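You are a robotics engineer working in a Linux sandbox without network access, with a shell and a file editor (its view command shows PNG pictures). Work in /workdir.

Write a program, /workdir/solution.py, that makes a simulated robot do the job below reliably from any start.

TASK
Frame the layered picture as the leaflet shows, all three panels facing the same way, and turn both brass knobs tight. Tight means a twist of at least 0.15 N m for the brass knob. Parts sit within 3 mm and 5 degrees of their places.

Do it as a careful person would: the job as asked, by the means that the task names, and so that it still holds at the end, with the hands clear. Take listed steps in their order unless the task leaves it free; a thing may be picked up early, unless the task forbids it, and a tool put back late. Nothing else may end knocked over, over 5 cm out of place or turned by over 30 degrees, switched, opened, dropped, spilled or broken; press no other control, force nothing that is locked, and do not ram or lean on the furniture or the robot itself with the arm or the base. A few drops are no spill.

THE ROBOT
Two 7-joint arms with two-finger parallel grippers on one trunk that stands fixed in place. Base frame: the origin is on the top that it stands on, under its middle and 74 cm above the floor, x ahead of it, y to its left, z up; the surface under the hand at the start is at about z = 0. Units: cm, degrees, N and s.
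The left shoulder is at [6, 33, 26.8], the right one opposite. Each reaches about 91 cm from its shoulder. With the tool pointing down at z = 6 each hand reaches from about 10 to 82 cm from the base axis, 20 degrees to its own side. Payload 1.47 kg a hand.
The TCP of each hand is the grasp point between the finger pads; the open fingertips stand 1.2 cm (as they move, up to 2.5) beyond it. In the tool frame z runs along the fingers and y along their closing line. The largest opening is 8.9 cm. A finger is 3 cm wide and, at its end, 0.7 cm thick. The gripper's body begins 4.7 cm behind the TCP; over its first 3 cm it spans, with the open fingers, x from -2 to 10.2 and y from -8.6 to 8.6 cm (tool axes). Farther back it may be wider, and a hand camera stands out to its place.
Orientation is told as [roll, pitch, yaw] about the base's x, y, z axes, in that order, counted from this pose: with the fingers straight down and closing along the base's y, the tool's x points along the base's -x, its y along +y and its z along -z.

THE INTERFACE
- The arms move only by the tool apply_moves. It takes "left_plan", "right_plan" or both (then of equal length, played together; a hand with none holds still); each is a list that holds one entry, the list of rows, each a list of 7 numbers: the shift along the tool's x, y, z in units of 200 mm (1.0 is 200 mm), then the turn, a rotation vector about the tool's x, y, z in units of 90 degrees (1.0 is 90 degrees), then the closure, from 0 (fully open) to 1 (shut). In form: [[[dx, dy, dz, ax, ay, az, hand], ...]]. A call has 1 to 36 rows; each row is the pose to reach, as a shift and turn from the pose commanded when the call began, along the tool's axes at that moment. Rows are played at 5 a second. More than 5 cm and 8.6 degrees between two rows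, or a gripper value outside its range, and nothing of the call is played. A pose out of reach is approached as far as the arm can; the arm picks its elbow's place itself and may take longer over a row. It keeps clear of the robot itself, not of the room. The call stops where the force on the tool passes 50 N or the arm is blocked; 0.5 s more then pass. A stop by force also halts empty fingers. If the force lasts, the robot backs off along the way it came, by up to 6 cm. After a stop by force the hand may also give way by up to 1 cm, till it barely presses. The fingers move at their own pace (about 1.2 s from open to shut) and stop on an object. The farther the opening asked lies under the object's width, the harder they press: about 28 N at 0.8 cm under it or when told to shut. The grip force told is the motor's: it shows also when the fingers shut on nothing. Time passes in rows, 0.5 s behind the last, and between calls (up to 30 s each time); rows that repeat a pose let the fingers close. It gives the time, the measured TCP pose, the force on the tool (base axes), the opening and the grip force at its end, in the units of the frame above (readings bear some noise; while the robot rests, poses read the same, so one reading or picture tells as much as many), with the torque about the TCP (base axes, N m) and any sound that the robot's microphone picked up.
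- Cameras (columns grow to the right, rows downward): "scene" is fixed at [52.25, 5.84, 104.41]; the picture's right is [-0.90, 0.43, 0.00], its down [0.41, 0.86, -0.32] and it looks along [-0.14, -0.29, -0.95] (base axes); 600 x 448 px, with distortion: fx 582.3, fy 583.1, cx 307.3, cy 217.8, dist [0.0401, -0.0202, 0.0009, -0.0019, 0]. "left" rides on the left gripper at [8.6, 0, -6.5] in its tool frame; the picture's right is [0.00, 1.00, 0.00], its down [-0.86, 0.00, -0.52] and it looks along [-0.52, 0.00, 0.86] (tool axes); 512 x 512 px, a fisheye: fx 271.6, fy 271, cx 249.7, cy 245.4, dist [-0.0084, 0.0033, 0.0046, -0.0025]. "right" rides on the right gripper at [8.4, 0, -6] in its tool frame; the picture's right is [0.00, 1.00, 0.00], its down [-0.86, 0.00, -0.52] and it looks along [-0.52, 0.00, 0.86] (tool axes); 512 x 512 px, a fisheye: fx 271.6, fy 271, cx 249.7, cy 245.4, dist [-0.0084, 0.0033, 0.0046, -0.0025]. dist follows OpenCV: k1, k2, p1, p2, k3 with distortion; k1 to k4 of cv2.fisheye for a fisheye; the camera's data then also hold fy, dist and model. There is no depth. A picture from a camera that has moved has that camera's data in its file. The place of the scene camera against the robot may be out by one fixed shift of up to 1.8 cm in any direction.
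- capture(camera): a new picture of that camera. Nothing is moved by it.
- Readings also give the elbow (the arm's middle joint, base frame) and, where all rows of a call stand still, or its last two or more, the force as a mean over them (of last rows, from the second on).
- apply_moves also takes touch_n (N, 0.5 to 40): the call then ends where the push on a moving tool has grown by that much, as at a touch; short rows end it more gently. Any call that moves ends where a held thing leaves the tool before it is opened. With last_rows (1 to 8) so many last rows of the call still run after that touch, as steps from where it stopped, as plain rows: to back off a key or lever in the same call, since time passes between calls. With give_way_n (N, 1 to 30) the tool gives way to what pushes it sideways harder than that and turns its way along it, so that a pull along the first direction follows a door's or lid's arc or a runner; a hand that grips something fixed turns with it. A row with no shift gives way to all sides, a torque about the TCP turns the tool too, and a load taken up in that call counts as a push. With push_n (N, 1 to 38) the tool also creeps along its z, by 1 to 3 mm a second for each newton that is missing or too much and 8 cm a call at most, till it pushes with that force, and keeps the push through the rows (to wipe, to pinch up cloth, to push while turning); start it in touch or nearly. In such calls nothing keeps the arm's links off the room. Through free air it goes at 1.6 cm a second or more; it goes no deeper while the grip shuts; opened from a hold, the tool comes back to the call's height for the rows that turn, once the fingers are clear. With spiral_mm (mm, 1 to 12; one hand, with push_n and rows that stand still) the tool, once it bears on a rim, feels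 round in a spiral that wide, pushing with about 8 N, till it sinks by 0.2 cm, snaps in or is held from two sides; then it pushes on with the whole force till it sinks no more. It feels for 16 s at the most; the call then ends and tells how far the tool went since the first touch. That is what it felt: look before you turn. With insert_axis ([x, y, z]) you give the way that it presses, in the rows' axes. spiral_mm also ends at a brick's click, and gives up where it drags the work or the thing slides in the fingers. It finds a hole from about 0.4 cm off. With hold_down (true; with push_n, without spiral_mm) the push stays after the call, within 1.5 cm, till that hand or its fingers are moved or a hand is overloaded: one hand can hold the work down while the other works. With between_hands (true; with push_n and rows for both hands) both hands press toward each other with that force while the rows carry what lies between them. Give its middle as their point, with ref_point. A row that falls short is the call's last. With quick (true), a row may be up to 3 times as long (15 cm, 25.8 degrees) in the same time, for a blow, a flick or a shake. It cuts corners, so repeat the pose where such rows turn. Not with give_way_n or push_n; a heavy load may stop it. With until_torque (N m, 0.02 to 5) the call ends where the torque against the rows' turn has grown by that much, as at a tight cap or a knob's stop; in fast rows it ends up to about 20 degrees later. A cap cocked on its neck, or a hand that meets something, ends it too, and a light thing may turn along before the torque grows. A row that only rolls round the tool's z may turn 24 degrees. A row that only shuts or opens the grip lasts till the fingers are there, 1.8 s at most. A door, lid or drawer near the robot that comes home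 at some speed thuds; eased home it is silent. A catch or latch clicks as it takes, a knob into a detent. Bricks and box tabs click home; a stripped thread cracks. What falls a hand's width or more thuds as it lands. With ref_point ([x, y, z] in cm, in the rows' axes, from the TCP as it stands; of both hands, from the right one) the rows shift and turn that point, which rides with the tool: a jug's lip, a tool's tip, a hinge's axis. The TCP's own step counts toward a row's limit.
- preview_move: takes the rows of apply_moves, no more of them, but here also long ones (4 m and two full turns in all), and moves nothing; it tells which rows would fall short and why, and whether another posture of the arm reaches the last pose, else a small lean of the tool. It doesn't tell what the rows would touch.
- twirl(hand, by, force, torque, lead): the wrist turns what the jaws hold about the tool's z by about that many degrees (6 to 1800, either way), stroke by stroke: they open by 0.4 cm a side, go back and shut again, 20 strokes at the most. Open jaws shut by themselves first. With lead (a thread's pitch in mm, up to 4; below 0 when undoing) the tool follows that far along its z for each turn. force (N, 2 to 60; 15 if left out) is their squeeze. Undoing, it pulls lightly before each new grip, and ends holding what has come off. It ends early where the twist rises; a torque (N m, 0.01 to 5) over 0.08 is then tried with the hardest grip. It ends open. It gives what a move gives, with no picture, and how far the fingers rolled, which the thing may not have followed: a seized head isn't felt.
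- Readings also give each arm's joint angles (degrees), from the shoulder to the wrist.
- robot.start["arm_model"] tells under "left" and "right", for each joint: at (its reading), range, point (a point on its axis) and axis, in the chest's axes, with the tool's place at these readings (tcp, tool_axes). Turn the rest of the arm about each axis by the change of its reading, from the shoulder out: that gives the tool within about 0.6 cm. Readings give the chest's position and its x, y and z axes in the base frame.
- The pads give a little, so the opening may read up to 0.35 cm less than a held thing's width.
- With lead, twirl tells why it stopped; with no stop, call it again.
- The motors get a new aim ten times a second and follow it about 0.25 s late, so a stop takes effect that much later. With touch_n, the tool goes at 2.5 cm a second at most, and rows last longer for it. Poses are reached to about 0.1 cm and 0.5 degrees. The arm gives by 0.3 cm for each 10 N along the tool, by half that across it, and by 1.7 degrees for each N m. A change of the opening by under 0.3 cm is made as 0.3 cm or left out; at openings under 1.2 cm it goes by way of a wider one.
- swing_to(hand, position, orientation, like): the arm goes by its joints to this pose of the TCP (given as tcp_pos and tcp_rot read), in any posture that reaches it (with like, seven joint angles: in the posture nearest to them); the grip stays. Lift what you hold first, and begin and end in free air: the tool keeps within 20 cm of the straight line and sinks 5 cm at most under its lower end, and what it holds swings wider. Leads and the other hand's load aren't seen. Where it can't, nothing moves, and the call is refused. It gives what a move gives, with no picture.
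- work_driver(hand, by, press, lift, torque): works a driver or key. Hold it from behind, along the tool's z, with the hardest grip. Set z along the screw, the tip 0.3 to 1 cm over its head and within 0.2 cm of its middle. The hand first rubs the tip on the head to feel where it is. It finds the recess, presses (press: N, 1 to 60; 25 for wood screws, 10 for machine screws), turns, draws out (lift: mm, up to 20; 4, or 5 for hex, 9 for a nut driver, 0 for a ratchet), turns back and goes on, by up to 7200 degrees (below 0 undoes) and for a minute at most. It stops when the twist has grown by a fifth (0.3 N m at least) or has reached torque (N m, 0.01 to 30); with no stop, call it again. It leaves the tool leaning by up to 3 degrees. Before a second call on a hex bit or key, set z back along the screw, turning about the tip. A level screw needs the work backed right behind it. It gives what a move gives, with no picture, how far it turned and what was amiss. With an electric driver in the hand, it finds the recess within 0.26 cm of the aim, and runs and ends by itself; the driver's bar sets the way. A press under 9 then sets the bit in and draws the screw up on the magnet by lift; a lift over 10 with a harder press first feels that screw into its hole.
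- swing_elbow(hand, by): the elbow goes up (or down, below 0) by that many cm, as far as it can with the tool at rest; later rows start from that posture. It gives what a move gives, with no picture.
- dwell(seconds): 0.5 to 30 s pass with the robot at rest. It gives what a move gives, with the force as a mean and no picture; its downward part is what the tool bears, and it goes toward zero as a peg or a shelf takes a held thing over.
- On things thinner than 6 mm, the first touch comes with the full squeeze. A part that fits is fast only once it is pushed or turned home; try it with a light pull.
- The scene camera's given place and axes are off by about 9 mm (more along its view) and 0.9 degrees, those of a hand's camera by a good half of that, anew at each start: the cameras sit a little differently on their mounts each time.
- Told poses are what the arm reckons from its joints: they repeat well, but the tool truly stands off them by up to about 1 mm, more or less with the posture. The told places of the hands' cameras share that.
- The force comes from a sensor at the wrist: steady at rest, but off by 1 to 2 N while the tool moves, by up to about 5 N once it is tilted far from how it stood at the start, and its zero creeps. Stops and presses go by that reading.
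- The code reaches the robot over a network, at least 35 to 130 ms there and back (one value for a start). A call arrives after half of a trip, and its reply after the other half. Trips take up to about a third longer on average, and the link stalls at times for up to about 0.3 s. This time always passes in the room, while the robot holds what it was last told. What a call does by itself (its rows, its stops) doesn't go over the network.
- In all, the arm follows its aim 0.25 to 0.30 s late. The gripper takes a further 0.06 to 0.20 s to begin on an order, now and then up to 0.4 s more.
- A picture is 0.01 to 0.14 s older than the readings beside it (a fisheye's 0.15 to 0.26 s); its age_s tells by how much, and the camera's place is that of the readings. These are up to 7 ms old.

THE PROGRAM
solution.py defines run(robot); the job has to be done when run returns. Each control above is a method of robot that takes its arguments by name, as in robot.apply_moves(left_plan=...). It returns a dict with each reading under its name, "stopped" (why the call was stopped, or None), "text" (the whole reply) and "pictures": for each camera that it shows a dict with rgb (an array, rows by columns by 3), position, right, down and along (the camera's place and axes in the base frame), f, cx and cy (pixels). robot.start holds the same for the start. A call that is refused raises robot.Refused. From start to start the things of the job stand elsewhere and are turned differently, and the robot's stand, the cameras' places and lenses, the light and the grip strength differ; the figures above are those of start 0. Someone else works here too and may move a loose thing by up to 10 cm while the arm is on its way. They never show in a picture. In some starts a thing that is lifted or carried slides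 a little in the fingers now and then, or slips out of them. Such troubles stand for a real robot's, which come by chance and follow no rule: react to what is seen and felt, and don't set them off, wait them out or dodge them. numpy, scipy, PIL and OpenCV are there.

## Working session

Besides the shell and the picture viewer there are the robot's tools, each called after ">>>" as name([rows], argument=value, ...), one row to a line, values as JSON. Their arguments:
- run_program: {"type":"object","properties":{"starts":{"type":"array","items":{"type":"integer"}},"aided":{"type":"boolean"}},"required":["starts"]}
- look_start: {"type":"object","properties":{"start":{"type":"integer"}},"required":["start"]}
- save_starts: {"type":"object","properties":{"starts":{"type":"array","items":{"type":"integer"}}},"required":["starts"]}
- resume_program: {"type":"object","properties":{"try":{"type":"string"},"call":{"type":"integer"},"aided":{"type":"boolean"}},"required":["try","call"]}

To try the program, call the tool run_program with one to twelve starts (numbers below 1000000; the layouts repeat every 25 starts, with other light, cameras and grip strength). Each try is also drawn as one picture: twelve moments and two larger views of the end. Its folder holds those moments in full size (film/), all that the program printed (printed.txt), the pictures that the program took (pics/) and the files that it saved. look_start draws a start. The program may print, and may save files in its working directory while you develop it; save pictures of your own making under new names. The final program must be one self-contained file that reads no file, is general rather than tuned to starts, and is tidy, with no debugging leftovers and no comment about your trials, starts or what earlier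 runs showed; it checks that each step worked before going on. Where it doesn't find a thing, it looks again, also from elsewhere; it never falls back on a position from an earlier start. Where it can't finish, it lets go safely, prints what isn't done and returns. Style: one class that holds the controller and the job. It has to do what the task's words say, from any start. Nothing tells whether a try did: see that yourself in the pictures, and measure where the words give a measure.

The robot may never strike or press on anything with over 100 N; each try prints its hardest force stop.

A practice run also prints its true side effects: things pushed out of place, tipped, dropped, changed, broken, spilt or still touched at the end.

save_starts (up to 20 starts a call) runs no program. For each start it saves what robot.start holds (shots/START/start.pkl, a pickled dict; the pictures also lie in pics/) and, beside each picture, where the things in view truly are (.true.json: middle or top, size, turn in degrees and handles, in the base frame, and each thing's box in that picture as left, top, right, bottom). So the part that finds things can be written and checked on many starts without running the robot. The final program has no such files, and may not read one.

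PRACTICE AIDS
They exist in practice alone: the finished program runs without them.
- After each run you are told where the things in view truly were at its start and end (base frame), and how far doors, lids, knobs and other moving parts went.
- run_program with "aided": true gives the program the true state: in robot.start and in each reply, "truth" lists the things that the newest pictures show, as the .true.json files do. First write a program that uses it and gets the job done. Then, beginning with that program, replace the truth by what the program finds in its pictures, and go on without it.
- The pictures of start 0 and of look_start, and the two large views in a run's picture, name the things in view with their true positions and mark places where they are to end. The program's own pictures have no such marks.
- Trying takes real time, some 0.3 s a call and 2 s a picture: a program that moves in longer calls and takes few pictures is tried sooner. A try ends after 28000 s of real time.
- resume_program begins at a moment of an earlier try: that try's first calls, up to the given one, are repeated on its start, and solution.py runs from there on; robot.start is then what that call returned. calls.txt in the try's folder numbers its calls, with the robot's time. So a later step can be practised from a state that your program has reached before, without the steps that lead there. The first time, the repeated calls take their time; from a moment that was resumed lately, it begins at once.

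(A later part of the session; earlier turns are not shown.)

```bash
cd /workdir && cat src/1_base.py
```

```text
"""Frames the layered picture: two posts, three panels, the rail and two brass knobs.

Lengths are in cm, angles in degrees, and poses are 4 x 4 matrices in the base frame.
"""
import contextlib
import itertools
from types import SimpleNamespace as Record

import cv2
import numpy as np
from scipy.ndimage import uniform_filter
from scipy.spatial.transform import Rotation

X, Y, Z = np.eye(3)


# ---------------------------------------------------------------- geometry

def unit(v):
    return v / np.maximum(np.linalg.norm(v, axis=-1, keepdims=True), 1e-9)


def shift(x=0.0, y=0.0, z=0.0):
    pose = np.eye(4)
    pose[:3, 3] = x, y, z
    return pose


def turn(axis, degrees):
    """The turn about the axis 'x', 'y' or 'z'; an array of angles gives an array of poses."""
    angle = np.radians(degrees)
    i, j = {'x': (1, 2), 'y': (2, 0), 'z': (0, 1)}[axis]
    pose = np.tile(np.eye(4), np.shape(angle) + (1, 1))
    pose[..., i, i] = pose[..., j, j] = np.cos(angle)
    pose[..., j, i] = np.sin(angle)
    pose[..., i, j] = -np.sin(angle)
    return pose


def make_pose(position, axes):
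    pose = shift(*position)
    pose[:3, :3] = axes
    return pose


def pose_along(position, z_axis, x_hint):
    """The pose with the given z axis whose x axis is as near to the hint as can be."""
    z_axis = unit(z_axis)
    y_axis = unit(np.cross(z_axis, x_hint + np.array([1e-5, 2e-5, 3e-5])))
    return make_pose(position, np.column_stack([np.cross(y_axis, z_axis), y_axis, z_axis]))


def flat_pose(x, y, z, yaw):
    return shift(x, y, z) @ turn('z', yaw)


def inverse(pose):
    return np.linalg.inv(pose)


def place(pose, points):
    return np.asarray(points, float) @ pose[:3, :3].T + pose[:3, 3]


def twist(step):
    """The pose for a shift and a rotation vector."""
    return make_pose(step[:3], Rotation.from_rotvec(step[3:], degrees=True).as_matrix())


def step_between(a, b):
    """The shift and rotation vector, in the axes of pose a, that lead to pose b."""
    change = inverse(a) @ b
    return np.r_[change[:3, 3], Rotation.from_matrix(change[:3, :3]).as_rotvec(degrees=True)]


def apart(a, b):
    """The distance and the angle between two poses."""
    step = step_between(a, b)
    return np.linalg.norm(step[:3]), np.linalg.norm(step[3:])


def angle_between(a, b):
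    return np.degrees(np.arccos(np.clip(np.sum(unit(a) * unit(b), axis=-1), -1, 1)))


def ramp(value, zero, one):
    return np.clip((value - zero) / (one - zero), 0, 1)


def boxes(*ranges):
    """Boxes as rows of centre (3), axes (9) and half sizes (3), from their x, y and z ranges."""
    ranges = np.array(ranges, float).reshape(-1, 3, 2)
    axes = np.tile(np.eye(3).ravel(), (len(ranges), 1))
    return np.hstack([ranges.mean(2), axes, np.ptp(ranges, axis=2) / 2])


def unpack(solid):
    return solid[..., :3], solid[..., 3:12].reshape(solid.shape[:-1] + (3, 3)), solid[..., 12:]


def place_boxes(pose, solid):
    """The boxes moved by a pose, or by each of an array of poses."""
    centre, axes, half = unpack(solid)
    centre = centre @ np.swapaxes(pose[..., :3, :3], -1, -2) + pose[..., None, :3, 3]
    axes = (pose[..., None, :3, :3] @ axes).reshape(centre.shape[:-1] + (9,))
    return np.concatenate([centre, axes, np.broadcast_to(half, centre.shape)], -1)


def cylinder(radius, height):
    """An upright cylinder, made up of boxes."""
    box = boxes(-0.92 * radius, 0.92 * radius, -0.39 * radius, 0.39 * radius, 0, height)
    return place_boxes(turn('z', np.arange(0, 180, 45)), box)[:, 0]


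def grown(solid, by):
    return solid + np.r_[np.zeros(12), np.full(3, by)]


def corners(solid):
    centre, axes, half = unpack(solid)
    signs = np.array(list(itertools.product((-1, 1), repeat=3)))
    return centre[..., None, :] + (signs * half[..., None, :]) @ np.swapaxes(axes, -1, -2)


def lowest(solid):
    centre, axes, half = unpack(solid)
    return (centre[..., 2] - np.sum(np.abs(axes[..., 2, :]) * half, -1)).min(-1)


def clearance(moving, fixed, enough=4.0):
    """The least gap, up to `enough`, between each set of moving boxes and the fixed boxes."""
    gaps = np.full(len(moving), float(enough))
    centre, _, half = unpack(moving)
    radius = np.linalg.norm(half, axis=-1)
    for middle, frame, size in zip(*unpack(fixed)):
        local = (centre - middle) @ frame
        outside = np.linalg.norm(np.maximum(np.abs(local) - size, 0), axis=-1)
        near = np.nonzero((outside - radius < gaps[:, None]) & (gaps[:, None] > -1))
        if not len(near[0]):
            continue
        _, axes, extent = unpack(moving[near])
        axes = frame.T @ axes
        own = np.swapaxes(axes, 1, 2)
        crossed = unit(np.cross(np.eye(3)[None, :, None], own[:, None]).reshape(-1, 9, 3) + 1e-7)
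        tests = np.concatenate([np.broadcast_to(np.eye(3), own.shape), own, crossed], 1)
        gap = (np.abs(tests @ local[near][:, :, None]) - np.abs(tests @ axes) @ extent[:, :, None])
        np.minimum.at(gaps, near[0], (gap[..., 0] - np.abs(tests) @ size).max(1))
    return gaps


def hidden(points, eye, solid):
    """Which of the points lie behind or inside one of the boxes, as seen from the eye."""
    centre, _, half = unpack(solid)
    middle = points.mean(0)
    sight = eye - middle
    share = np.clip((centre - middle) @ sight / (sight @ sight), 0, 1)
    aside = np.linalg.norm(centre - middle - share[:, None] * sight, axis=1)
    spread = np.linalg.norm(points - middle, axis=1).max()
    centre, axes, half = unpack(solid[aside < np.linalg.norm(half, axis=1) + spread * (1 - share)])
    start = (points - centre[:, None]) @ axes
    ray = (eye - points) @ axes + 1e-9
    first, second = (-half[:, None] - start) / ray, (half[:, None] - start) / ray
    enter, leave = np.minimum(first, second).max(2), np.maximum(first, second).min(2)
    return ((enter < leave) & (leave > 0) & (leave < 1)).any(0)


# ---------------------------------------------------------------- the robot's build

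HANDS = ('right', 'left')
OTHER = {'right': 'left', 'left': 'right'}
SHOULDER = {'right': np.array([6.0, -33.0, 26.8]), 'left': np.array([6.0, 33.0, 26.8])}
SENSE = {'right': np.ones(7), 'left': np.array([-1.0, 1, -1, 1, -1, 1, -1])}
JOINT_LOW = np.array([-175.0, -116, -175, 27, -175, -95, -175])
JOINT_HIGH = np.array([175.0, 118, 175, 181, 175, 178, 175])
UPPER_ARM = np.array([5.25, 0, 29.3])
FOREARM = np.array([-7.75, 0, 34.25])
WRIST_TO_TCP = np.array([-7.6, 0, 24.68])
TOOL_DOWN = turn('y', 180)
ROW_UNITS = (20, 20, 20, 90, 90, 90)
FULL_OPENING = 8.9
PAD_MIDDLE = 1.5
HAND_CAMERA = (8.6, 0, -6.7)
LINKS = (boxes((-4.8, 4.8, -7, 7, 4, 20), (-3, 9.5, -7, 7, 20, 34)),
         boxes((-11.5, 3, -8, 8, -4, 15), (-11.7, -3.8, -5, 5, 15, 37)),
         boxes((-4, 4, -6, 6, -4, 4), (-11.6, -3.6, -4, 4, -4.5, 6)))
TRUNK = np.vstack([place_boxes(shift(-0.4), cylinder(4.85, 4.3)),
                   boxes((-4.6, 4, -2.2, 2.2, 4, 7.5), (-9.8, 7.2, -2.9, 2.9, 7.2, 11)),
                   place_boxes(shift(0, 0, 10) @ turn('y', -14), boxes(-2.5, 2.5, -2, 2, 0, 90))])


def fingertip(opening):
    """How far the fingertips stand beyond the TCP."""
    return np.sqrt(30.25 - (opening / 2 - 0.9) ** 2) - 2.99


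def gripper_boxes(opening):
    """The gripper in the tool frame: two pads, two fingers, four links, the body, the camera."""
    tip, side = fingertip(opening), opening / 2
    limbs = [(1.5, side, side + 0.7, tip - 4.2, tip), (1.3, side + 0.1, side + 1.35, tip - 5.4, tip - 1.1),
             (1.0, side + 0.3, side + 3.2, tip - 7.2, tip - 4.7),
             (0.9, side + 2.5, 5.35 + 0.73 * side, tip - 9.2, tip - 6.0)]
    fingers = [(-x, x, s * y0, s * y1, z0, z1) for x, y0, y1, z0, z1 in limbs for s in (1, -1)]
    return boxes(*fingers, (-2.4, 2.4, -5.3, 5.3, -8.5, -4.7), (-3.7, 3.7, -5, 5, -19, -8.5),
                 (-5.8, -3, -1.8, 1.8, -12.2, -8.2), (3, 8, -0.6, 0.6, -12.6, -8.8),
                 (7.4, 10.8, -1.6, 1.6, -9.8, -6.0))


def link_poses(hand, joints):
    """The poses of the upper arm, the forearm, the wrist and the tool for arrays of joint angles."""
    q = np.moveaxis(np.asarray(joints, float) * SENSE[hand], -1, 0)
    upper = shift(*SHOULDER[hand]) @ turn('z', q[0]) @ turn('y', q[1]) @ turn('z', q[2])
    fore = upper @ shift(*UPPER_ARM) @ turn('y', q[3])
    wrist = fore @ shift(*FOREARM) @ turn('z', q[4]) @ turn('y', q[5])
    return upper, fore, wrist, wrist @ shift(*WRIST_TO_TCP) @ turn('z', 180 + q[6])


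def arm_boxes(hand, joints):
    """The moving links: upper arm (two boxes), forearm (two) and wrist (two)."""
    return np.concatenate([place_boxes(pose, link) for pose, link in zip(link_poses(hand, joints), LINKS)], -2)


def column_boxes(hand):
    """The arm's foot, column and shoulder."""
    rest = boxes((-5.5, 5.5, -5.5, 5.5, 0, 1), (-9, 0, -2.5, 2.5, 0, 7), (-5.5, 5.5, -5.5, 5.5, 20, 32))
    return place_boxes(shift(*SHOULDER[hand][:2]), np.vstack([cylinder(4.9, 21), rest]))


def keep_out(hand, shoulder):
    """The room round an arm's column, with this radius at the shoulder, that the robot lets no gripper into."""
    zone = np.vstack([cylinder(8.2, 10), cylinder(6.8, 22), place_boxes(shift(z=22), cylinder(shoulder, 11))])
    return place_boxes(shift(*SHOULDER[hand][:2]), zone)


def all_postures(hand, tools, step):
    """Inverse kinematics over a sweep of the last joint: the tool's index and the joint angles."""
    roll = np.arange(-168, 168.1, step)
    wrist = tools[:, None, :3, :3] @ turn('z', 180 - roll)[:, :3, :3]
    reach = tools[:, None, :3, 3] - SHOULDER[hand] - wrist @ WRIST_TO_TCP
    upper, fore = np.linalg.norm(UPPER_ARM), np.linalg.norm(FOREARM)
    bend = (np.sum(reach ** 2, -1) - upper ** 2 - fore ** 2) / (2 * upper * fore)
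    index, which = np.nonzero(np.abs(bend) < 0.97)
    wrist, reach, roll = wrist[index, which], unit(reach[index, which]), roll[which]
    elbow = np.degrees(np.arccos(bend[index, which])) + angle_between(UPPER_ARM, FOREARM)
    bent = turn('y', elbow)[:, :3, :3]
    local = unit(UPPER_ARM + bent @ FOREARM)
    a, b = np.sum(reach * wrist[:, :, 2], 1), -np.sum(reach * wrist[:, :, 0], 1)
    cosine = np.sum(local * bent[:, :, 2], 1) / np.hypot(a, b)
    keep = np.repeat(np.nonzero(np.abs(cosine) < 1)[0], 2)
    index, wrist, reach, bent, local = (v[keep] for v in (index, wrist, reach, bent, local))
    pitch = np.arctan2(b, a)[keep] + np.resize([1, -1], len(keep)) * np.arccos(cosine[keep])
    along = np.cos(pitch)[:, None] * wrist[:, :, 2] - np.sin(pitch)[:, None] * wrist[:, :, 0]

    def frame(u, v):
        normal = unit(np.cross(u, v))
        return np.stack([u, normal, np.cross(u, normal)], 2)

    arm = frame(reach, along) @ np.swapaxes(frame(local, bent[:, :, 2]), 1, 2)
    rest = np.swapaxes(arm @ bent, 1, 2) @ wrist
    lean = np.where(arm[:, 2, 0] < 0, 1, -1)
    joints = np.degrees(np.column_stack([
        np.arctan2(lean * arm[:, 1, 2], lean * arm[:, 0, 2]), lean * np.arccos(np.clip(arm[:, 2, 2], -1, 1)),
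        np.arctan2(lean * arm[:, 2, 1], -lean * arm[:, 2, 0]), np.radians(elbow[keep]),
        np.arctan2(-rest[:, 0, 1], rest[:, 1, 1]), pitch, np.radians(roll[keep])]))
    joints = (joints * SENSE[hand] + 180) % 360 - 180
    inside = joint_room(joints).min(1) > 5
    return index[inside], joints[inside]


def joint_room(joints):
    return np.minimum(joints - JOINT_LOW, JOINT_HIGH - joints)


def follow(hand, joints, tools):
    """The postures next to the given ones that reach the tool poses, and which of them do."""
    scale = np.array([20, 20, 20, 1])
    for _ in range(4):
        poses = link_poses(hand, joints[:, None] + 0.01 * np.eye(8, 7, -1))[3]
        slopes = 100 * ((poses[:, 1:] - poses[:, :1]) * scale).reshape(-1, 7, 16)
        miss = ((tools - poses[:, 0]) * scale).reshape(-1, 16, 1)
        change = np.linalg.solve(slopes @ np.swapaxes(slopes, 1, 2) + 1e-4 * np.eye(7), slopes @ miss)
        joints = joints + np.clip(change[..., 0], -15, 15)
    return joints, (np.abs(miss).max((1, 2)) < 0.1) & (joint_room(joints).min(1) > 4)


def strain(joints):
    """How awkward the postures are."""
    return ((joints[:, 2] / 50) ** 2 + 0.3 * (joints[:, 4] / 90) ** 2 + 0.5 * ramp(joints[:, 5], 20, -10)
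            + np.sum(ramp(joint_room(joints), 30, 5) ** 2, 1))


def self_clearance(hand, joints, gripper):
    """The least gap that an arm, with these boxes in its tool frame, leaves to itself and its column."""
    upper, fore, wrist, tool = link_poses(hand, joints)
    gripper = place_boxes(tool, gripper)
    end = np.concatenate([place_boxes(wrist, LINKS[2]), gripper], 1)
    return np.min([clearance(np.concatenate([place_boxes(fore, LINKS[1]), end], 1), column_boxes(hand)),
                   clearance(gripper[:, :len(gripper_boxes(0))], keep_out(hand, 6.8)),
                   clearance(place_boxes(inverse(upper), end), LINKS[0]),
                   clearance(place_boxes(inverse(fore), gripper), LINKS[1]) + 2], 0)


# ---------------------------------------------------------------- the things' shapes

# What tells a surface from its surroundings: weights of the logarithms of red, green and blue.
NONE, ANY, BLACK, PALE, BRASS, WOOD, GREEN, BLUE, PINK = range(9)
CONTRAST = np.array([[0, 0, 0], [0, 0, 0], [-0.3, -0.5, -0.2], [0.7, 0, 0.5], [0.7, 0.1, -0.8],
                     [1.0, 0.3, -0.7], [-0.6, 0.4, -0.5], [-0.7, 0, 0.7], [0.7, -1.4, 0.7]])

PLINTH_TOP = 2.8
SOCKET = 9.7
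POST_HEIGHT = 12.5
STUD_TOP = 15.1
TENON = 1.5
GROOVE_PITCH = 1.4
RAIL_HEIGHT = 1.6
PANEL_HALF = 9.05
RACK_FLOOR = 1.0
RACK_TOP = 2.4
RACK_PITCH = 5.25
SLOTS = np.array([flat_pose(0, k * RACK_PITCH, RACK_FLOOR, yaw) for k in (-1, 0, 1) for yaw in (0, 180)])
SLOT_RIM = [(9.2, 0.3, 1.4), (-9.2, 0.3, 1.4), (-9.2, -0.3, 1.4), (9.2, -0.3, 1.4)]
FLIPS = np.array([np.eye(4)] + [turn(axis, 180) for axis in 'xyz'])
PLAY = np.array([0.08, 0.15, 0, 1.0, 0.2, 0.5])
THREAD = 0.1
STROKE = 140
TIGHT_NM = 0.25
KNOB_BASE = -1.2
KNOB_PROFILE = np.array([(1.08, -1.2), (1.28, -0.94), (1.28, 0.1), (1.06, 0.58), (0.93, 0.84),
                         (0.75, 1.04), (0.52, 1.19), (0.27, 1.27), (0, 1.3)])


def panel_top(name, x):
    """The height of a panel's upper edge along its length."""
    mean, swing, crest, wave = {'meadow': (4.9, 0.5, 0, 9.05), 'hills': (7.5, 1.3, -4.3, 13.6),
                                'sky': (12.4, 0, 0, 1)}[name]
    return mean + swing * np.cos(2 * np.pi * (x - crest) / wave)


def edge(a, b, first, second, outline, crease, spacing=0.8, weight=1.0):
    """Samples of the edge between two faces: point, direction, the faces' normals, the contrast
    where it is an outline, the contrast where both faces are seen, and the length it stands for."""
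    a, b = np.array(a, float), np.array(b, float)
    length = np.linalg.norm(b - a)
    count = max(1, round(length / spacing))
    points = a + ((np.arange(count) + 0.5) / count)[:, None] * (b - a)
    rest = np.r_[unit(b - a), first, second, outline, crease, weight * length / count]
    return np.hstack([points, np.tile(rest, (count, 1))])


< truncated lines 350-420 >
... slices = [boxes(a, b, -0.2, 0.2, 0, panel_top(name, np.linspace(a, b, 5)).min())
              for a, b in zip(xs[::stride], xs[stride::stride])]
    ridge = np.column_stack([xs, 0 * xs, panel_top(name, xs) - 0.04])[::2] if name == 'hills' else []
    slices += [place_boxes(pose_along(a, b - a, Y), boxes(-0.2, 0.2, -1, 0, 0, np.linalg.norm(b - a)))
               for a, b in zip(ridge, ridge[1:])]
    return Record(solid=np.vstack(slices), edges=np.vstack(rows))


def leaflet_shape():
    lean, sheet = shift(0, -9.7, 0.4) @ turn('x', -30), (-21, 21, 0, 0.2, 0, 30.2)
    rows = box_edges(sheet, PALE, NONE, 3)
    rows[:, :12] = (rows[:, :12].reshape(-1, 3) @ lean[:3, :3].T).reshape(-1, 12)
    rows[:, :3] += lean[:3, 3]
    prop = boxes((-19, 19, -9, 9.7, 0, 0.5), (-17, 17, -2, 9, 0, 12), (-17, 17, 3.5, 7, 12, 22))
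    return Record(solid=np.vstack([place_boxes(lean, boxes(sheet)), prop]), edges=rows)


def stand_shape(base, block):
    return Record(solid=boxes(base, block), edges=np.vstack(
        [box_edges(base, BRASS, NONE, 1.5, top=PALE), box_edges(block, NONE, NONE, 1.5, -Z, PALE)]))


def round_edges(kind, eye):
    """The outlines of the round shapes, which depend on where they are seen from."""
    if kind == 'post':
        side = unit(np.cross(Z, eye))
        far, top = np.cross(Z, side), STUD_TOP * Z
        return [edge(0.3 * s + (POST_HEIGHT + 0.2) * Z, 0.3 * s + top - 0.2 * Z, s - far, s + far,
                     BRASS, NONE, 0.45, 2) for s in (side, -side)] + [
            edge(top + 0.24 * s - 0.05 * side, top + 0.24 * s + 0.05 * side, Z, s, BRASS, NONE, 1, 10)
            for s in (far, -far)]
    if kind != 'knob':
        return []
    frame = pose_along(np.zeros(3), eye, X)
    sight, out = frame[:3, 2], unit(place(frame, circle(0, 0, 1, 32)))
    normal = unit(out + sight * 1.25 / np.linalg.norm(eye))
    radial = unit(normal * (1, 1, 0))
    extent = np.column_stack([np.sum(normal * radial, 1), normal[:, 2]]) @ KNOB_PROFILE.T
    radius, height = KNOB_PROFILE[extent.argmax(1)].T
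    outline = np.hstack([radial * radius[:, None] + Z * height[:, None], np.cross(sight, out),
                         normal + sight, normal - sight, np.tile([BRASS, NONE, 0.3], (len(out), 1))])
    return [outline] + ([hole_edges(circle(0, KNOB_BASE, 0.33)[::-1], -Z, ANY, weight=1)]
                        if sight[2] < -0.45 else [])


PANELS = ('meadow', 'hills', 'sky')
STEPS = ('post', 'post', *PANELS, 'rail', 'knob', 'knob')
SHAPES = {
    'plinth': plinth_shape(), 'post': post_shape(), 'rail': rail_shape(), 'leaflet': leaflet_shape(),
    'meadow': panel_shape('meadow', GREEN), 'hills': panel_shape('hills', BLUE), 'sky': panel_shape('sky', PINK),
    'knob': Record(solid=boxes((-1.15, 1.15, -1.15, 1.15, KNOB_BASE, 0.3), (-0.7, 0.7, -0.7, 0.7, 0, 1.15)),
                   edges=np.zeros((0, 15))),
    'board': stand_shape((-12.5, 12.5, -11, 11, 0, 0.8), (-7.5, 7.5, 4.25, 9.75, 0.8, 2.6)),
    'rack': stand_shape((-10.75, 10.75, -8, 8, 0, RACK_FLOOR), (-10, 10, -7.25, 7.25, RACK_FLOOR, RACK_TOP)),
}


def new_thing(kind, pose, base=None):
    """A thing may sit in a base, or be in a hand, which holds it at a pose in the tool frame."""
    return Record(kind=kind, pose=pose, base=base, hand=None, hold=None, misses=0, failed=[],
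                  tight=False, done=False)


def in_rack(thing):
    return thing.base is not None and thing.base.kind == 'rack'


def slot_of(panel):
    """The pose that a panel in the rack has if it stands upright."""
    return min(panel.base.pose @ SLOTS, key=lambda pose: sum(apart(pose, panel.pose)))


def solid_of(thing):
    return place_boxes(thing.pose, SHAPES[thing.kind].solid)


def middle_of(thing):
    points = corners(SHAPES[thing.kind].solid).reshape(-1, 3)
    return place(thing.pose, (points.min(0) + points.max(0)) / 2)


# ---------------------------------------------------------------- grasps

SPINS = turn('z', np.arange(0, 360, 30))


def new_grasp(point, side, lean, depth, width, cost, slide=0.0, exact=True, spare=1.4):
    """A grasp from above, turned by `side` and leaned about the closing line, whose fingertips
    stand `depth` beyond the point. Its pose is the tool's in the frame of the thing. Only an exact
    one will do for fitting the thing into the frame."""
    pose = (shift(*point) @ turn('z', side) @ TOOL_DOWN @ turn('y', lean)
            @ shift(slide, 0, depth - fingertip(width)))
    return Record(pose=pose, width=width, opening=width + spare, cost=cost, exact=exact,
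                  solid=np.vstack([gripper_boxes(width + spare), gripper_boxes(width)[:2]]))


def post_grasps():
    for side, lean, height in itertools.product((0, 90, 180, 270), range(-105, 106, 15), (10.5, 8.5, 6)):
        width = 2.0 if side % 180 else 4.6
        cost = abs(lean) / 150 + 0.6 * (lean > 20) + 0.2 * (width < 3) + 0.1 * abs(height - 9)
        yield new_grasp((0.2, 0, height), side, lean, 1.5, width, cost)
        if abs(lean) >= 30 and width > 3:
            depth = (0.7 - 1.5 * abs(np.cos(np.radians(lean)))) / abs(np.sin(np.radians(lean)))
            yield new_grasp((0.2, 0, height), side, lean, depth, width, cost + 0.8 - 0.4 * depth)
    # Where it lies close to something, the fingertips take it wherever there is room.
    for side, lean, height, depth in itertools.product((0, 90, 180, 270), (-105, -90, -75, 75, 90, 105),
                                                       np.arange(1, 12, 1.5), (-0.3, 0, 0.6)):
        yield new_grasp((0.2, 0, height), side, lean, depth, 2.0 if side % 180 else 4.6,
                        5 + abs(height - 6) / 2 - 2 * depth, exact=False, spare=0.7)


def panel_grasps(name):
    """A panel's pose in the fingers can be seen only if the camera looks at its end from outside."""
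    for side, lean, x, overlap in itertools.product((0, 180), range(-50, 51, 10), np.arange(-6, 6.1, 0.75), (1.5, 2.7)):
        cost = abs(lean) / 40 + abs(x) / 4 + 0.8 * (2.7 - overlap)
        grasp = new_grasp((x, 0, panel_top(name, x) - overlap + 1), side, lean, 1.0, 0.4, cost, spare=0.9)
        grasp.exact = abs(place(grasp.pose, HAND_CAMERA)[0]) > PANEL_HALF + 1.5
        yield grasp


def rail_grasps():
    for side, lean, x in itertools.product((0, 180), range(-45, 46, 15), (0, -2, 2, -4, 4, -6, 6)):
        depth = (0.5 - 1.5 * abs(np.sin(np.radians(lean)))) / np.cos(np.radians(lean))
        yield new_grasp((x, 0, 0), side, lean, depth, 4.6, abs(lean) / 40 + abs(x) / 4)
        yield new_grasp((1.3 * x, 0, 0), side, lean, depth - 0.6, 4.6, 5 + abs(lean) / 20 + abs(x) / 2, spare=0.7)


def knob_grasps():
    """The more of the knob's fluted side lies well within the pads, the better."""
    yield new_grasp((0, 0, -0.9), 0, 0, 0, 2.55, 0)
    flute = np.linspace(-0.94, 0.1, 7)[:, None] * Z
    for lean, slide, depth in itertools.product(range(-165, 181, 15), (-0.8, -0.4, 0, 0.4, 0.8), (0.1, 0.4, 0.75)):
        grasp = new_grasp((0, 0, -0.5), 0, lean, depth, 2.55, 0, slide, False)
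        x, _, z = place(inverse(grasp.pose), flute).T
        cover = ramp(np.minimum(fingertip(2.55) - z, 1.5 - np.abs(x)), 0, 0.5).mean()
        grasp.cost = 0.5 + abs(slide) / 2 + 4 * (1 - cover)
        if cover > 0.35:
            yield grasp
    # In a tight corner it is taken like a ball, from any side; most finely graded from above.
    sides = itertools.product((-60, -30, 30, 60, 90), range(-165, 181, 15), [0], ((0, 0.8), (0, 0.35), (-0.7, 0.5), (0.7, 0.5)))
    above = itertools.product((-8, 0, 8), range(-40, 41, 8), range(0, 30, 5), ((-0.75, 0.35), (0.75, 0.35)))
    for tilt, lean, spin, (slide, depth) in (*sides, *above):
        grasp = new_grasp((0, 0, 0), 0, lean, depth, 2.75, 7 + abs(slide) - 2 * depth, slide, False, 0.8)
        grasp.pose = flat_pose(0, 0, -0.15, spin) @ turn('x', tilt) @ grasp.pose
        yield grasp


def usable_grasps(kind, grasps):
    """Those of the grasps in which only the fingers are near the thing."""
    grasps = list(grasps)
    bodies = np.array([place_boxes(grasp.pose, grasp.solid[8:13]) for grasp in grasps])
    return list(itertools.compress(grasps, clearance(bodies, SHAPES[kind].solid) > 0.5))


GRASPS = {kind: usable_grasps(kind, grasps) for kind, grasps in [
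    ('post', post_grasps()), ('rail', rail_grasps()), ('knob', knob_grasps()),
    *[(name, panel_grasps(name)) for name in PANELS]]}


def new_spot(base, poses, depth=0.0, drops=(0,), costs=0.0, final=False):
    """A place for a thing: the poses it may have there, in the frame of a base or of the room, how
    deep it sits, the heights from which it may be let go, and what speaks against each pose."""
    return Record(base=base, poses=[shift(z=drop) @ pose for drop in drops for pose in poses], depth=depth,
                  drops=np.repeat(drops, len(poses)), final=final,
                  costs=(2 * np.sqrt(drops)[:, None] + np.broadcast_to(costs, len(poses))).ravel())


def knob_spot(ground, tilt):
    """A place on the ground for a knob whose axis is to rest at this tilt. If it is set down
    somewhat askew, it settles by itself."""
    askew = np.array([0, 15, 30] * 2)
    poses = [ground @ shift(z=(KNOB_PROFILE @ (abs(tilted[0, 2]), -tilted[2, 2])).max()) @ spin @ tilted
             for tilted in turn('y', (tilt + askew) * np.repeat([1, -1], 3)) for spin in SPINS]
    return new_spot(None, poses, costs=np.repeat(askew / 40, len(SPINS)))


def spot_pose(spot, pose):
    return pose if spot.base is None else spot.base.pose @ pose


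def cheapest(options, complaint):
    if not options:
        raise RuntimeError(complaint)
    return min(options, key=lambda option: option.cost)


def way_out(tools, depth):
    """The poses through which the tool leaves with a thing that sits so deep: up, then away."""
    risen = shift(z=depth + 0.7) @ tools
    return risen, shift(z=4) @ risen if depth else risen @ shift(z=-6)


# ---------------------------------------------------------------- pictures

# Where the survey looks from: hand, distance and bearing from its shoulder, height, turn of the tool.
SURVEY = (('right', 46, -48, 40, -40), ('left', 46, -50, 40, 0), ('left', 34, -60, 40, 60),
          ('left', 34, -35, 40, 30), ('right', 60, -38, 36, 0), ('right', 60, -15, 36, 0),
          ('right', 36, -25, 40, 100), ('right', 42, 25, 40, 0), ('right', 32, 0, 40, -30))
CELL = 0.5
GRID = np.stack(np.meshgrid(np.arange(-25, 105, CELL), np.arange(-105, 45, CELL)), -1).astype(np.float32)

# How far a fit may move a thing: three shifts and three turns, as standard deviations.
LOOSE = (1.0, 1.0, 0.6, 8.0, 8.0, 10.0)
FLAT = (1.5, 1.5, 0.01, 0.02, 0.02, 10.0)
GRIPPED = (0.8, 0.05, 0.8, 1.0, 8.0, 1.0)
LEVEL = (0.5, 0.08, 0.01, 1.0, 0.05, 1.0)
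SLOTTED = (0.08, 0.04, 0.01, 1.5, 0.03, 0.2)
KNOWN = (0.07, 0.07, 0.05, 0.3, 0.4, 0.3)


def project(lens, camera, points):
    """The pixels at which a fisheye camera at the given pose sees the points."""
    local = (points - camera[:3, 3].astype(points.dtype)) @ camera[:3, :3].astype(points.dtype)
    aside = np.hypot(local[..., 0], local[..., 1]) + 1e-9
    angle = np.minimum(np.arctan2(aside, local[..., 2]), 1.4)
    k, square = [float(v) for v in lens['dist']], angle * angle
    scale = angle * (1 + square * (k[0] + square * (k[1] + square * (k[2] + square * k[3])))) / aside
    return np.stack([lens['cx'] + lens['f'] * scale * local[..., 0],
                     lens['cy'] + lens['fy'] * scale * local[..., 1]], -1)


def sample(image, pixels, how=cv2.INTER_LINEAR):
    """The image's values at a list or a table of pixels; 0 outside."""
    values = cv2.remap(image, np.array(pixels, np.float32, ndmin=3), None, how)
    return values[0] if pixels.ndim == 2 else values


def materials(rgb):
    """How much each pixel looks like each material, with the table top as the colour reference."""
    image = cv2.GaussianBlur(rgb.astype(np.float32), (0, 0), 0.8) + 4
    r, g, b = np.moveaxis(image, 2, 0)
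    top = (g * g > 1.22 * r * b) & (g > b) & (g > r) & (r > 0.55 * g) & (b > 0.6 * g) & (g > 45)
    tone = np.log(image / (np.percentile(image[top], 65, axis=0) if top.sum() > 500 else (118, 145, 122)))
    light, red, blue = tone[..., 1], tone[..., 0] - tone[..., 1], tone[..., 2] - tone[..., 1]
    table = ramp(np.hypot(red, blue), 0.13, 0.07) * ramp(light, -1.25, -0.95)
    floor = ramp(red, 0.33, 0.39) * ramp(np.abs(blue), 0.12, 0.08) * ramp(light, -1.2, -1.0)
    grey = ramp(blue, 0.08, 0.12) * ramp(red, 0.36, 0.3) * ramp(light, -0.15, -0.35)
    found = dict(
        table=table, floor=floor,
        black=np.maximum(grey, ramp(light, -0.8, -1.05) * (1 - table) * (1 - floor))
        * ramp(blue, 0.4, 0.3) * ramp(blue, -0.45, -0.3),
        pale=ramp(np.abs(red - 0.26), 0.11, 0.07) * ramp(np.abs(blue - 0.05), 0.12, 0.08) * ramp(light, -0.4, -0.2),
        wood=ramp(np.abs(red - 0.5), 0.23, 0.17) * ramp(blue, -0.08, -0.14) * ramp(blue, -0.48, -0.38)
        * ramp(light, -1.2, -1),
        brass=ramp(red, 0.15, 0.27) * ramp(red, 0.85, 0.75) * ramp(blue, -0.35, -0.45),
        meadow=ramp(red, 0.3, 0.2) * ramp(blue, -0.25, -0.4),
        hills=ramp(blue, 0.35, 0.5),
        sky=ramp(red, 0.42, 0.5) * ramp(blue, 0.06, 0.12))
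    return {name: (255 * share).astype(np.uint8) for name, share in found.items()}


def patch_kernel(patches, yaw, cell):
    """A filter that sums the weighted means over rectangles (weight, x, y, length, width)."""
    reach = int(max(np.hypot(abs(x) + a / 2, abs(y) + b / 2) for _, x, y, a, b in patches) / cell) + 1
    steps = np.arange(-reach, reach + 1) * cell
    local = np.stack(np.meshgrid(steps, steps), -1) @ turn('z', yaw)[:2, :2]
    kernel = np.zeros(local.shape[:2], np.float32)
    for weight, x, y, length, width in patches:
        inside = ramp((np.abs(local - (x, y)) - (length / 2, width / 2)).max(-1), cell / 2, -cell / 2)
        kernel += weight * inside / inside.sum()
    return kernel


def framed(length, width, rim=1.5, weight=0.6):
    """A rectangle that counts for a match, within a frame that counts against it."""
    x, y = (length + rim) / 2 + 0.5, (width + rim) / 2 + 0.5
    return [(1, 0, 0, length, width)] + [patch for s in (1, -1) for patch in (
        (-weight / 4, s * x, 0, rim, width), (-weight / 4, 0, s * y, length, rim))]


def best_matches(layers, yaws, least, count, thin=1, spacing=3.0):
    """The best places (x, y, yaw) for patterns of patches on plan maps."""
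    grid = GRID[::thin, ::thin]
    scores = np.array([sum(cv2.filter2D(plan[::thin, ::thin], -1, patch_kernel(patches, yaw, CELL * thin),
                                        borderType=cv2.BORDER_CONSTANT) for plan, patches in layers)
                       for yaw in yaws])
    best, which = scores.max(0), scores.argmax(0)
    found = []
    while len(found) < count and best.max() > least:
        cell = np.unravel_index(best.argmax(), best.shape)
        found.append((*grid[cell].astype(float), yaws[which[cell]]))
        best[np.linalg.norm(grid - grid[cell], axis=-1) < spacing] = -1
    return found
```

```bash
cd /workdir && cat src/2_motion.py
```

```text
class PictureFramer:
    """The robot's controller and its job. A step that doesn't work raises a RuntimeError."""

    def __init__(self, robot):
        self.robot = robot
        self.reading = robot.start
        self.aim = {}
        self.closure = dict.fromkeys(HANDS, 0.0)
        self.parked = set()
        self.balked = {hand: [] for hand in HANDS}
        self.mount = {}
        self.calibrated = set()
        self.things = []
        self.wall = boxes()
        self.table = np.ones(GRID.shape[:2], bool)
        self.bare = ~self.table

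    def all_of(self, *kinds):
        return [thing for thing in self.things if thing.kind in kinds]

    @property
    def plinth(self):
        return self.all_of('plinth')[0]

    def steps_left(self):
        return STEPS[sum(thing.done for thing in self.things):]

    def family(self, thing):
        """The thing and all that sits in it."""
        return [thing] + [other for other in self.things if other.base is thing]

    def others(self, things):
        return [other for other in self.things if not any(other is thing for thing in things)]

    def relocate(self, thing, pose):
        change = pose @ inverse(thing.pose)
        for member in self.family(thing)[1:]:
            member.pose = change @ member.pose
        thing.pose = pose

    # ------------------------------------------------------------ moving

    def tool(self, hand):
        axes = Rotation.from_euler('xyz', self.reading[hand + '_tcp_rot'], degrees=True).as_matrix()
        return make_pose(self.reading[hand + '_tcp_pos'], axes) @ TOOL_DOWN

    def commanded(self, hand):
        """The pose that the tool was last told to take; it rests a little off it."""
        return self.aim.setdefault(hand, self.tool(hand))

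    def width(self, hand):
        return self.reading[hand + '_grip_width']

    def joints(self, hand):
        return np.array(self.reading[hand + '_joint angles'], float)

    def held(self, hand):
        return [thing for thing in self.things if thing.hand == hand]

    def hand_solid(self, hand):
        """The gripper and what it holds, in the tool frame."""
        return np.vstack([gripper_boxes(self.width(hand))] + [
            place_boxes(thing.hold, SHAPES[thing.kind].solid) for thing in self.held(hand)])

    def arm_solid(self, hand):
        return np.vstack([column_boxes(hand), arm_boxes(hand, self.joints(hand)),
                          place_boxes(self.tool(hand), self.hand_solid(hand))])

    def obstacles(self, hand, ignore=()):
        things = [solid_of(thing) for thing in self.others([*ignore, *self.held(hand)])]
        return np.vstack([TRUNK, self.wall, keep_out(OTHER[hand], 14.5)] + things)

    def note(self, reply):
        """Takes in a reply's readings. True if the call ran to its end."""
        self.reading = reply
        for hand in HANDS:
            distance, angle = apart(self.commanded(hand), self.tool(hand))
            if reply['stopped'] or distance > 0.45 or angle > 2:
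                del self.aim[hand]
        if 'left the tool' in (reply['stopped'] or ''):
            self.reading = {**self.robot.dwell(seconds=2), 'stopped': reply['stopped']}
        for hand in HANDS:
            for thing in self.held(hand):
                thing.pose = self.tool(hand) @ thing.hold
                if self.width(hand) < 0.6 * thing.grasp.width:
                    thing.hand, thing.pose = None, shift(z=-lowest(solid_of(thing))) @ thing.pose
                    raise RuntimeError(f'the {thing.kind} slipped out of the fingers')
        return not reply['stopped']

    def play(self, hand, path, **options):
        """Plays a row for each pose of the path. True if nothing stopped it."""
        for first in range(0, len(path), 36):
            start, poses = self.commanded(hand), path[first:first + 36]
            rows = [(step_between(start, pose) / ROW_UNITS).tolist() + [self.closure[hand]] for pose in poses]
            self.aim[hand] = poses[-1]
            if not self.note(self.robot.apply_moves(**{hand + '_plan': [rows]}, **options)):
                return False
        return True

    def glide(self, hand, *poses, pace=3.5, **options):
        """Moves in straight lines through the poses, by `pace` cm a row. True if nothing stopped it."""
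        path, last = [], self.commanded(hand)
        for pose in poses:
            step = step_between(last, pose)
            count = int(max(np.linalg.norm(step[:3]), np.linalg.norm(step[3:]) / 2.3) / pace) + 1
            path += [last @ twist(step * k / count) for k in range(1, count + 1)]
            last = pose
        return self.play(hand, path, **options)

    def move(self, hand, *poses, **options):
        """Glides through free air."""
        if not self.glide(hand, *poses, **options) or apart(self.tool(hand), poses[-1])[0] > 0.6:
            self.balked[hand].append(poses[-1])
            raise RuntimeError(f'the {hand} hand did not get through: {self.reading["stopped"] or "out of reach"}')

    def roll(self, hand, tool, pace, **options):
        """Rolls the tool to the pose's turn, by `pace` degrees a row. True if nothing stopped it."""
        degrees = step_between(self.commanded(hand), tool)[5]
        turns = turn('z', np.linspace(0, degrees, int(abs(degrees) / pace) + 2)[1:])
        return self.play(hand, self.commanded(hand) @ turns, **options)

    def hover(self, hand, tool, point):
        """Comes down to the pose, and corrects the aim till the point (in the tool frame) is right
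        over its place: the joints stick a little."""
        self.glide(hand, shift(z=0.4) @ tool, tool, pace=0.4)
        for _ in range(4):
            miss = (place(tool, point) - place(self.tool(hand), point))[:2]
            if np.abs(miss).max() < 0.035:
                break
            self.glide(hand, shift(*(0.7 * miss)) @ self.commanded(hand))

    def grip(self, hand, opening):
        closure = float(1 - opening / FULL_OPENING)
        if closure != self.closure[hand]:
            self.closure[hand] = closure
            self.play(hand, [self.commanded(hand)])

    def swing(self, hand, joints):
        """Goes to the posture by the joints; in halves if that is far from straight, or is refused."""
        postures = np.linspace(self.joints(hand), joints, 3)
        tools = link_poses(hand, postures)[3]
        first, middle, last = tools[:, :3, 3]
        if np.linalg.norm(middle - (first + last) / 2) < 12 and middle[2] > min(first[2], last[2]) - 2:
            angles = Rotation.from_matrix((tools[2] @ TOOL_DOWN)[:3, :3]).as_euler('xyz', degrees=True)
            try:
                reply = self.robot.swing_to(hand=hand, position=last.tolist(), orientation=angles.tolist(),
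                                            like=joints.tolist())
                self.aim[hand] = tools[2]
                if self.note(reply):
                    return
                raise RuntimeError(f'the {hand} arm was stopped: {self.reading["stopped"]}')
            except self.robot.Refused:
                if np.ptp(postures, axis=0).max() < 12:
                    raise
        self.swing(hand, postures[1])
        self.swing(hand, joints)

    def travel(self, hand, joints):
        """Takes the arm to the posture, clear of everything."""
        self.park(OTHER[hand])
        self.parked.discard(hand)
        self.take_route(hand, joints)

    def take_route(self, hand, joints):
        for refusals in range(5):
            route = next(itertools.islice(self.routes(hand, joints), 2 * refusals, None), None)
            if route is None:
                break
            with contextlib.suppress(self.robot.Refused):
                for posture, straight in route:
                    tool = link_poses(hand, posture)[3]
                    if not straight:
                        self.swing(hand, posture)
                    elif not self.glide(hand, tool):
                        raise RuntimeError(f'the {hand} arm was stopped: {self.reading["stopped"]}')
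                    if apart(self.tool(hand), tool)[0] > 0.6:
                        break
                else:
                    return
        self.balked[hand].append(link_poses(hand, joints)[3])
        raise RuntimeError(f'no free way was found for the {hand} arm')

    def park(self, hand):
        """Folds the arm up, away from the work."""
        if hand in self.parked:
            return
        tools = np.array([self.ready_pose(hand, 28, azimuth, 40) for azimuth in range(-120, 121, 10)])
        costs, postures = self.postures(hand, [tools], self.hand_solid(hand), self.obstacles(hand), 2.5)
        work = np.array([thing.pose[:3, 3] for thing in self.others(self.all_of('leaflet'))] + [SHOULDER[OTHER[hand]]])
        costs -= np.linalg.norm(tools[:, None, :2, 3] - work[:, :2], axis=2).min(1).clip(0, 38) / 10
        costs += np.abs(postures - self.joints(hand))[:, 0] / 500
        if costs.min() == np.inf:
            raise RuntimeError(f'there is no room to fold the {hand} arm up')
        self.take_route(hand, postures[costs.argmin()])
        self.parked.add(hand)

    @staticmethod
    def ready_pose(hand, radius, azimuth, height, spin=0):
        """A pose with the tool pointing down, at a distance and a bearing from the shoulder."""
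        return flat_pose(*SHOULDER[hand][:2], height, azimuth) @ flat_pose(radius, 0, 0, 180 + spin) @ TOOL_DOWN

    # ------------------------------------------------------------ planning

    def postures(self, hand, stages, gripper, obstacles, margin):
        """For tool poses that run through the stages, the cost (infinite if it can't be done)
        and the posture at the last stage. Poses like those that the arm has balked at cost more."""
        count = len(stages[0])
        gripper = np.broadcast_to(gripper, (count,) + gripper.shape[-2:])
        gaps = np.full(count, 4.0)
        for tools in stages + [(a + b) / 2 for a, b in zip(stages, stages[1:])]:
            free = gaps > margin
            solid = place_boxes(tools[free], gripper[free])
            gaps[free] = np.min([gaps[free], clearance(solid, obstacles, margin + 1), lowest(solid)], 0)
        index, joints = all_postures(hand, stages[0][gaps > margin], 8)
        index, cost = np.nonzero(gaps > margin)[0][index], strain(joints)
        order = np.lexsort((cost, index))
        rank = np.arange(len(order)) - np.searchsorted(index[order], index[order])
        costs, postures = np.full(count, np.inf), np.zeros((count, 7))
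        for batch in (order[rank < 2], order[(rank >= 2) & (rank % 2 == 0)]):
            batch = batch[cost[batch] + 1 < costs[index[batch]]]
            which, posture, total = index[batch], joints[batch], cost[batch]
            for tools in stages:
                posture, reached = follow(hand, posture, tools[which])
                arm = arm_boxes(hand, posture)
                room = np.min([clearance(arm, obstacles) - 1, lowest(arm) - 1,
                               self_clearance(hand, posture, gripper[which])], 0)
                total = np.maximum(total, strain(posture) + 2 * ramp(room, 2.5, 0))
                which, posture, total = (v[reached & (room > 0)] for v in (which, posture, total))
            for k in np.argsort(-total):
                if total[k] < costs[which[k]]:
                    costs[which[k]], postures[which[k]] = total[k], posture[k]
        for pose in self.balked[hand]:
            costs += 3 * ramp(np.abs((np.array(stages) - pose) * (20, 20, 20, 1)).max((2, 3)).min(0), 12, 2)
        return costs + ramp(gaps, margin + 0.7, margin), postures

    def routes(self, hand, goal):
        """Clear routes to the posture, the shortest first: straight up, by the joints, straight down.
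        A route is a list of postures, each with whether the tool goes there in a straight line."""
        start, gripper = self.joints(hand), self.hand_solid(hand)
        obstacles = np.vstack([self.obstacles(hand), grown(self.arm_solid(OTHER[hand]), 1)])

        def room(postures, leeway=1.5):
            solid = np.concatenate([arm_boxes(hand, postures), place_boxes(link_poses(hand, postures)[3], gripper)], 1)
            return solid[..., :3], np.min([clearance(solid, obstacles, 3), lowest(solid) - 3,
                                           self_clearance(hand, postures, gripper) + leeway], 0)

        ends, end_room = room(np.array([start, goal]))

        def clear(first, last, leeway=1.5):
            places, gaps = room(np.linspace(first, last, int(np.abs(last - first).max() / 3) + 3)[1:], leeway)
            gone = np.linalg.norm(places[:, None] - ends, axis=3).max(2)
            return np.all(gaps > np.minimum(2.5, (np.minimum(end_room * 0.8, end_room - 0.1) + 0.06 * gone).min(1)))

        def lifts(posture):
            found = [posture]
            while len(found) < 7:
                higher, reached = follow(hand, found[-1][None], shift(z=5) @ link_poses(hand, found[-1])[3])
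                if not reached[0] or not clear(found[-1], higher[0], 2.8):
                    break
                found.append(higher[0])
            return found

        def length(*postures):
            return np.linalg.norm(np.diff(postures, axis=0) * (1, 1, 1, 1, 0.6, 0.6, 0.4), axis=1).sum()

        def join(out, back):
            postures = out + back[::-1]
            return ([(out[0], True)] * (out[0] is not start) + [(posture, False) for posture in postures[1:]]
                    + [(goal, True)] * (back[0] is not goal))

        trees = [[[posture] for posture in lifts(end)] for end in (start, goal)]
        for out, back in sorted(itertools.product(*trees), key=lambda pair: length(start, *pair[0], *pair[1], goal)):
            if clear(out[-1], back[-1]):
                yield join(out, back)
        # Detours grow at random from both ends till they meet.
        chance = np.random.default_rng(0)
        for side, spread in zip(itertools.cycle((1, -1)), np.linspace(8, 35, 1200)):
            own, other = trees[::side]
            root, target = (tree[chance.integers(len(tree))][-1] for tree in (own, other))
            via = root + chance.uniform(0, 0.6) * (target - root) + chance.normal(0, spread, 7)
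            if joint_room(via).min() > 5 and room(via[None])[1][0] > 2.9:
                branches = sorted(own, key=lambda branch: length(*branch) / 2 + length(branch[-1], via))[:3]
                branch = next((branch for branch in branches if clear(branch[-1], via)), None)
                if branch:
                    own.append(branch + [via])
                    facing = min(other, key=lambda branch: length(branch[-1], via))
                    if clear(via, facing[-1]):
                        yield join(*(own[-1], facing)[::side])

    def ways(self, thing, spot, hand, grasps, margin=0.12):
        """For each grasp that can do it, the best way to take the thing from the spot or set it there."""
        if not grasps or np.linalg.norm(spot_pose(spot, spot.poses[0])[:3, 3] - SHOULDER[hand]) > 100:
            return []
        tools = np.array([spot_pose(spot, pose) @ grasp.pose for pose in spot.poses for grasp in grasps])
        gripper = np.array([grasp.solid for grasp in grasps] * len(spot.poses))
        rolls = np.array([-2, -1, 0, 1, 2, 1, 0]) * STROKE / 4 if thing.kind == 'knob' and spot.depth else [0]
        stages = [tools @ turn('z', roll) for roll in rolls] + [*way_out(tools, spot.depth)]
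        costs, postures = self.postures(hand, stages, gripper, self.obstacles(hand, [thing]), margin)
        middles = np.repeat([middle_of(new_thing(thing.kind, spot_pose(spot, pose))) for pose in spot.poses], len(grasps), 0)
        costs += 0.15 * np.abs(np.cross(middles - (tools @ (0, 0, PAD_MIDDLE, 1))[:, :3], tools[:, :3, 1])[:, 2])
        costs = costs.reshape(len(spot.poses), -1) + spot.costs[:, None]
        return [Record(cost=costs[k, g] + grasp.cost / 2, hand=hand, grasp=grasp, spot=spot, pose=spot.poses[k],
                       drop=spot.drops[k], joints=postures[k * len(grasps) + g])
                for g, (grasp, k) in enumerate(zip(grasps, costs.argmin(0))) if costs[k, g] < np.inf]

    def transfers(self, thing, source, targets, grasps):
        """For each target that can be reached, the cheapest pair of ways that takes the thing there."""
        found = {}
        for hand in HANDS:
            effort = 0.7 * (hand in self.parked) + 1.0 * (hand not in self.calibrated)
            picks = sorted(self.ways(thing, source, hand, grasps), key=lambda way: way.cost)[:200]
            picks = {id(way.grasp): way for way in picks}
            for k, target in enumerate(targets):
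                for put in self.ways(thing, target, hand, [way.grasp for way in picks.values()]):
                    pick = picks[id(put.grasp)]
                    doubt = sum(2 * ramp(np.dot(apart(grasp.pose, put.grasp.pose), (10, 1)), 30, 0)
                                for grasp in thing.failed)
                    transfer = Record(cost=effort + pick.cost + put.cost + doubt, pick=pick, put=put)
                    if k not in found or transfer.cost < found[k].cost:
                        found[k] = transfer
        return sorted(found.values(), key=lambda transfer: transfer.cost)

    def plan(self, thing):
        """The transfer that takes the thing to its goal, or else to a rest from which it can go on."""
        grasps, source, goals = GRASPS[thing.kind], self.source(thing), self.goals(thing.kind)
        exact = [grasp for grasp in grasps if grasp.exact]
        options = self.transfers(thing, source, goals, exact)[:1]
        if not options or options[0].cost > 6:
            for transfer in self.transfers(thing, source, self.rests(thing), grasps)[:8]:
                onward = self.transfers(thing, transfer.put.spot, goals, exact)
                transfer.cost += 2.5 + (onward[0].cost if onward else 20)
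                options.append(transfer)
        return cheapest(options, f'no way was found to take hold of the {thing.kind}')
```

```bash
cd /workdir && sed -n 348,422p src/1_base.py
```

```text
def box_edges(ranges, outline, crease, spacing=0.8, skip=None, top=None):
    """The edges of a box, but for those round the face with the normal `skip`."""
    centre, _, half = unpack(boxes(ranges)[0])
    rows = []
    for (i, j), s, t in itertools.product(((2, 0), (2, 1), (0, 1)), (1, -1), (1, -1)):
        first, second, along = s * np.eye(3)[i], t * np.eye(3)[j], np.eye(3)[3 - i - j] * half
        if skip is None or max(first @ skip, second @ skip) < 0.5:
            middle = centre + (first + second) * half
            rows.append(edge(middle - along, middle + along, first, second, outline,
                             top if top and first[2] > 0 else crease, min(spacing, along.sum() / 2)))
    return np.vstack(rows)


def hole_edges(rim, normal, contrast, spacing=0.4, weight=2.0):
    """The edges of a hole whose rim runs anticlockwise about the normal."""
    rim = np.array(rim, float)
    return np.vstack([edge(a, b, normal, np.cross(normal, unit(b - a)), contrast, contrast, spacing, weight)
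                      for a, b in zip(rim, np.roll(rim, -1, 0))])


def circle(x, z, radius, count=10):
    angles = np.arange(count) * 2 * np.pi / count
    radius = radius / np.cos(np.pi / count)
    return np.column_stack([x + radius * np.cos(angles), radius * np.sin(angles), np.full(count, z)])


def plinth_shape():
    body = (-12.5, 12.5, -4.25, 4.25, 0, PLINTH_TOP)
    rim = np.array([(0.635, 1.535, 0), (-0.635, 1.535, 0), (-0.635, -1.535, 0), (0.635, -1.535, 0)])
    sockets = [hole_edges(rim + (x, 0, PLINTH_TOP), Z, PALE) for x in (SOCKET, -SOCKET)]
    return Record(solid=boxes(body), edges=np.vstack([box_edges(body, PALE, NONE, 1, -Z, PALE)] + sockets))


def post_shape():
    tenon = (-0.6, 0.6, -1.5, 1.5, -TENON, 0)
    walls = [-2.3, -1.75, -1.05, -0.35, 0.35, 1.05, 1.75, 2.3]
    rows = [box_edges((-0.8, 1.2, -2.3, 2.3, 0, POST_HEIGHT), BLACK, NONE, skip=X),
            box_edges(tenon, ANY, NONE, skip=Z)]
    for k, y in enumerate(walls):
        side, outer = (Y if k % 2 else -Y), k in (0, 7)
        rows.append(edge((1.2, y, 0), (1.2, y, POST_HEIGHT), X, side, BLACK, NONE) if outer else
                    edge((1.2, y, 0), (1.2, y, POST_HEIGHT), X, side, NONE, ANY, 1.5, 0.4))
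        for z, end in ((0, -Z), (POST_HEIGHT, Z)) if k < 7 else ():
            x = 0.6 if k % 2 else 1.2
            rows.append(edge((x, y, z), (x, walls[k + 1], z), end, X, BLACK, NONE))
    ribs = [(0.5, 1.2, walls[k], walls[k + 1], 0, POST_HEIGHT) for k in (0, 2, 4, 6)]
    return Record(edges=np.vstack(rows), solid=boxes(
        (-0.8, 0.6, -2.3, 2.3, 0, POST_HEIGHT), tenon, (-0.2, 0.2, -0.2, 0.2, POST_HEIGHT, STUD_TOP), *ribs))


def rail_shape():
    body = (-11.3, 11.3, -2.3, 2.3, -RAIL_HEIGHT / 2, RAIL_HEIGHT / 2)
    holes = [hole_edges(circle(x, s * RAIL_HEIGHT / 2, 0.4)[::s], s * Z, PALE)
             for x in (SOCKET, -SOCKET) for s in (1, -1)]
    return Record(solid=boxes(body), edges=np.vstack([box_edges(body, BLACK, NONE, 1)] + holes))


def panel_shape(name, paint):
    """A panel stands on its origin, with the painted face toward -y."""
    xs = np.linspace(-PANEL_HALF, PANEL_HALF, 25)
    rim = [(-PANEL_HALF, 0)] + list(zip(xs, panel_top(name, xs))) + [(PANEL_HALF, 0), (-PANEL_HALF, 0)]
    rows = []
    for (x0, z0), (x1, z1) in zip(rim, rim[1:]):
        out = unit(np.array([z0 - z1, 0, x1 - x0]))
        rows += [edge((x0, -0.2, z0), (x1, -0.2, z1), -Y, out, WOOD if out[2] > 0.5 else ANY, paint),
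                 edge((x0, 0.2, z0), (x1, 0.2, z1), Y, out, *((WOOD, BLACK) if out[2] > 0.5 else (BRASS, NONE)))]
    for x, end in ((PANEL_HALF, X), (-PANEL_HALF, -X)):
        for z, face in ((panel_top(name, x), Z), (0, -Z)):
            rows.append(edge((x, -0.1, z), (x, 0.1, z), face, end, BRASS, PALE, 0.07, 20))
    stride = 24 if name == 'sky' else 3
    slices = [boxes(a, b, -0.2, 0.2, 0, panel_top(name, np.linspace(a, b, 5)).min())
              for a, b in zip(xs[::stride], xs[stride::stride])]
    ridge = np.column_stack([xs, 0 * xs, panel_top(name, xs) - 0.04])[::2] if name == 'hills' else []
```

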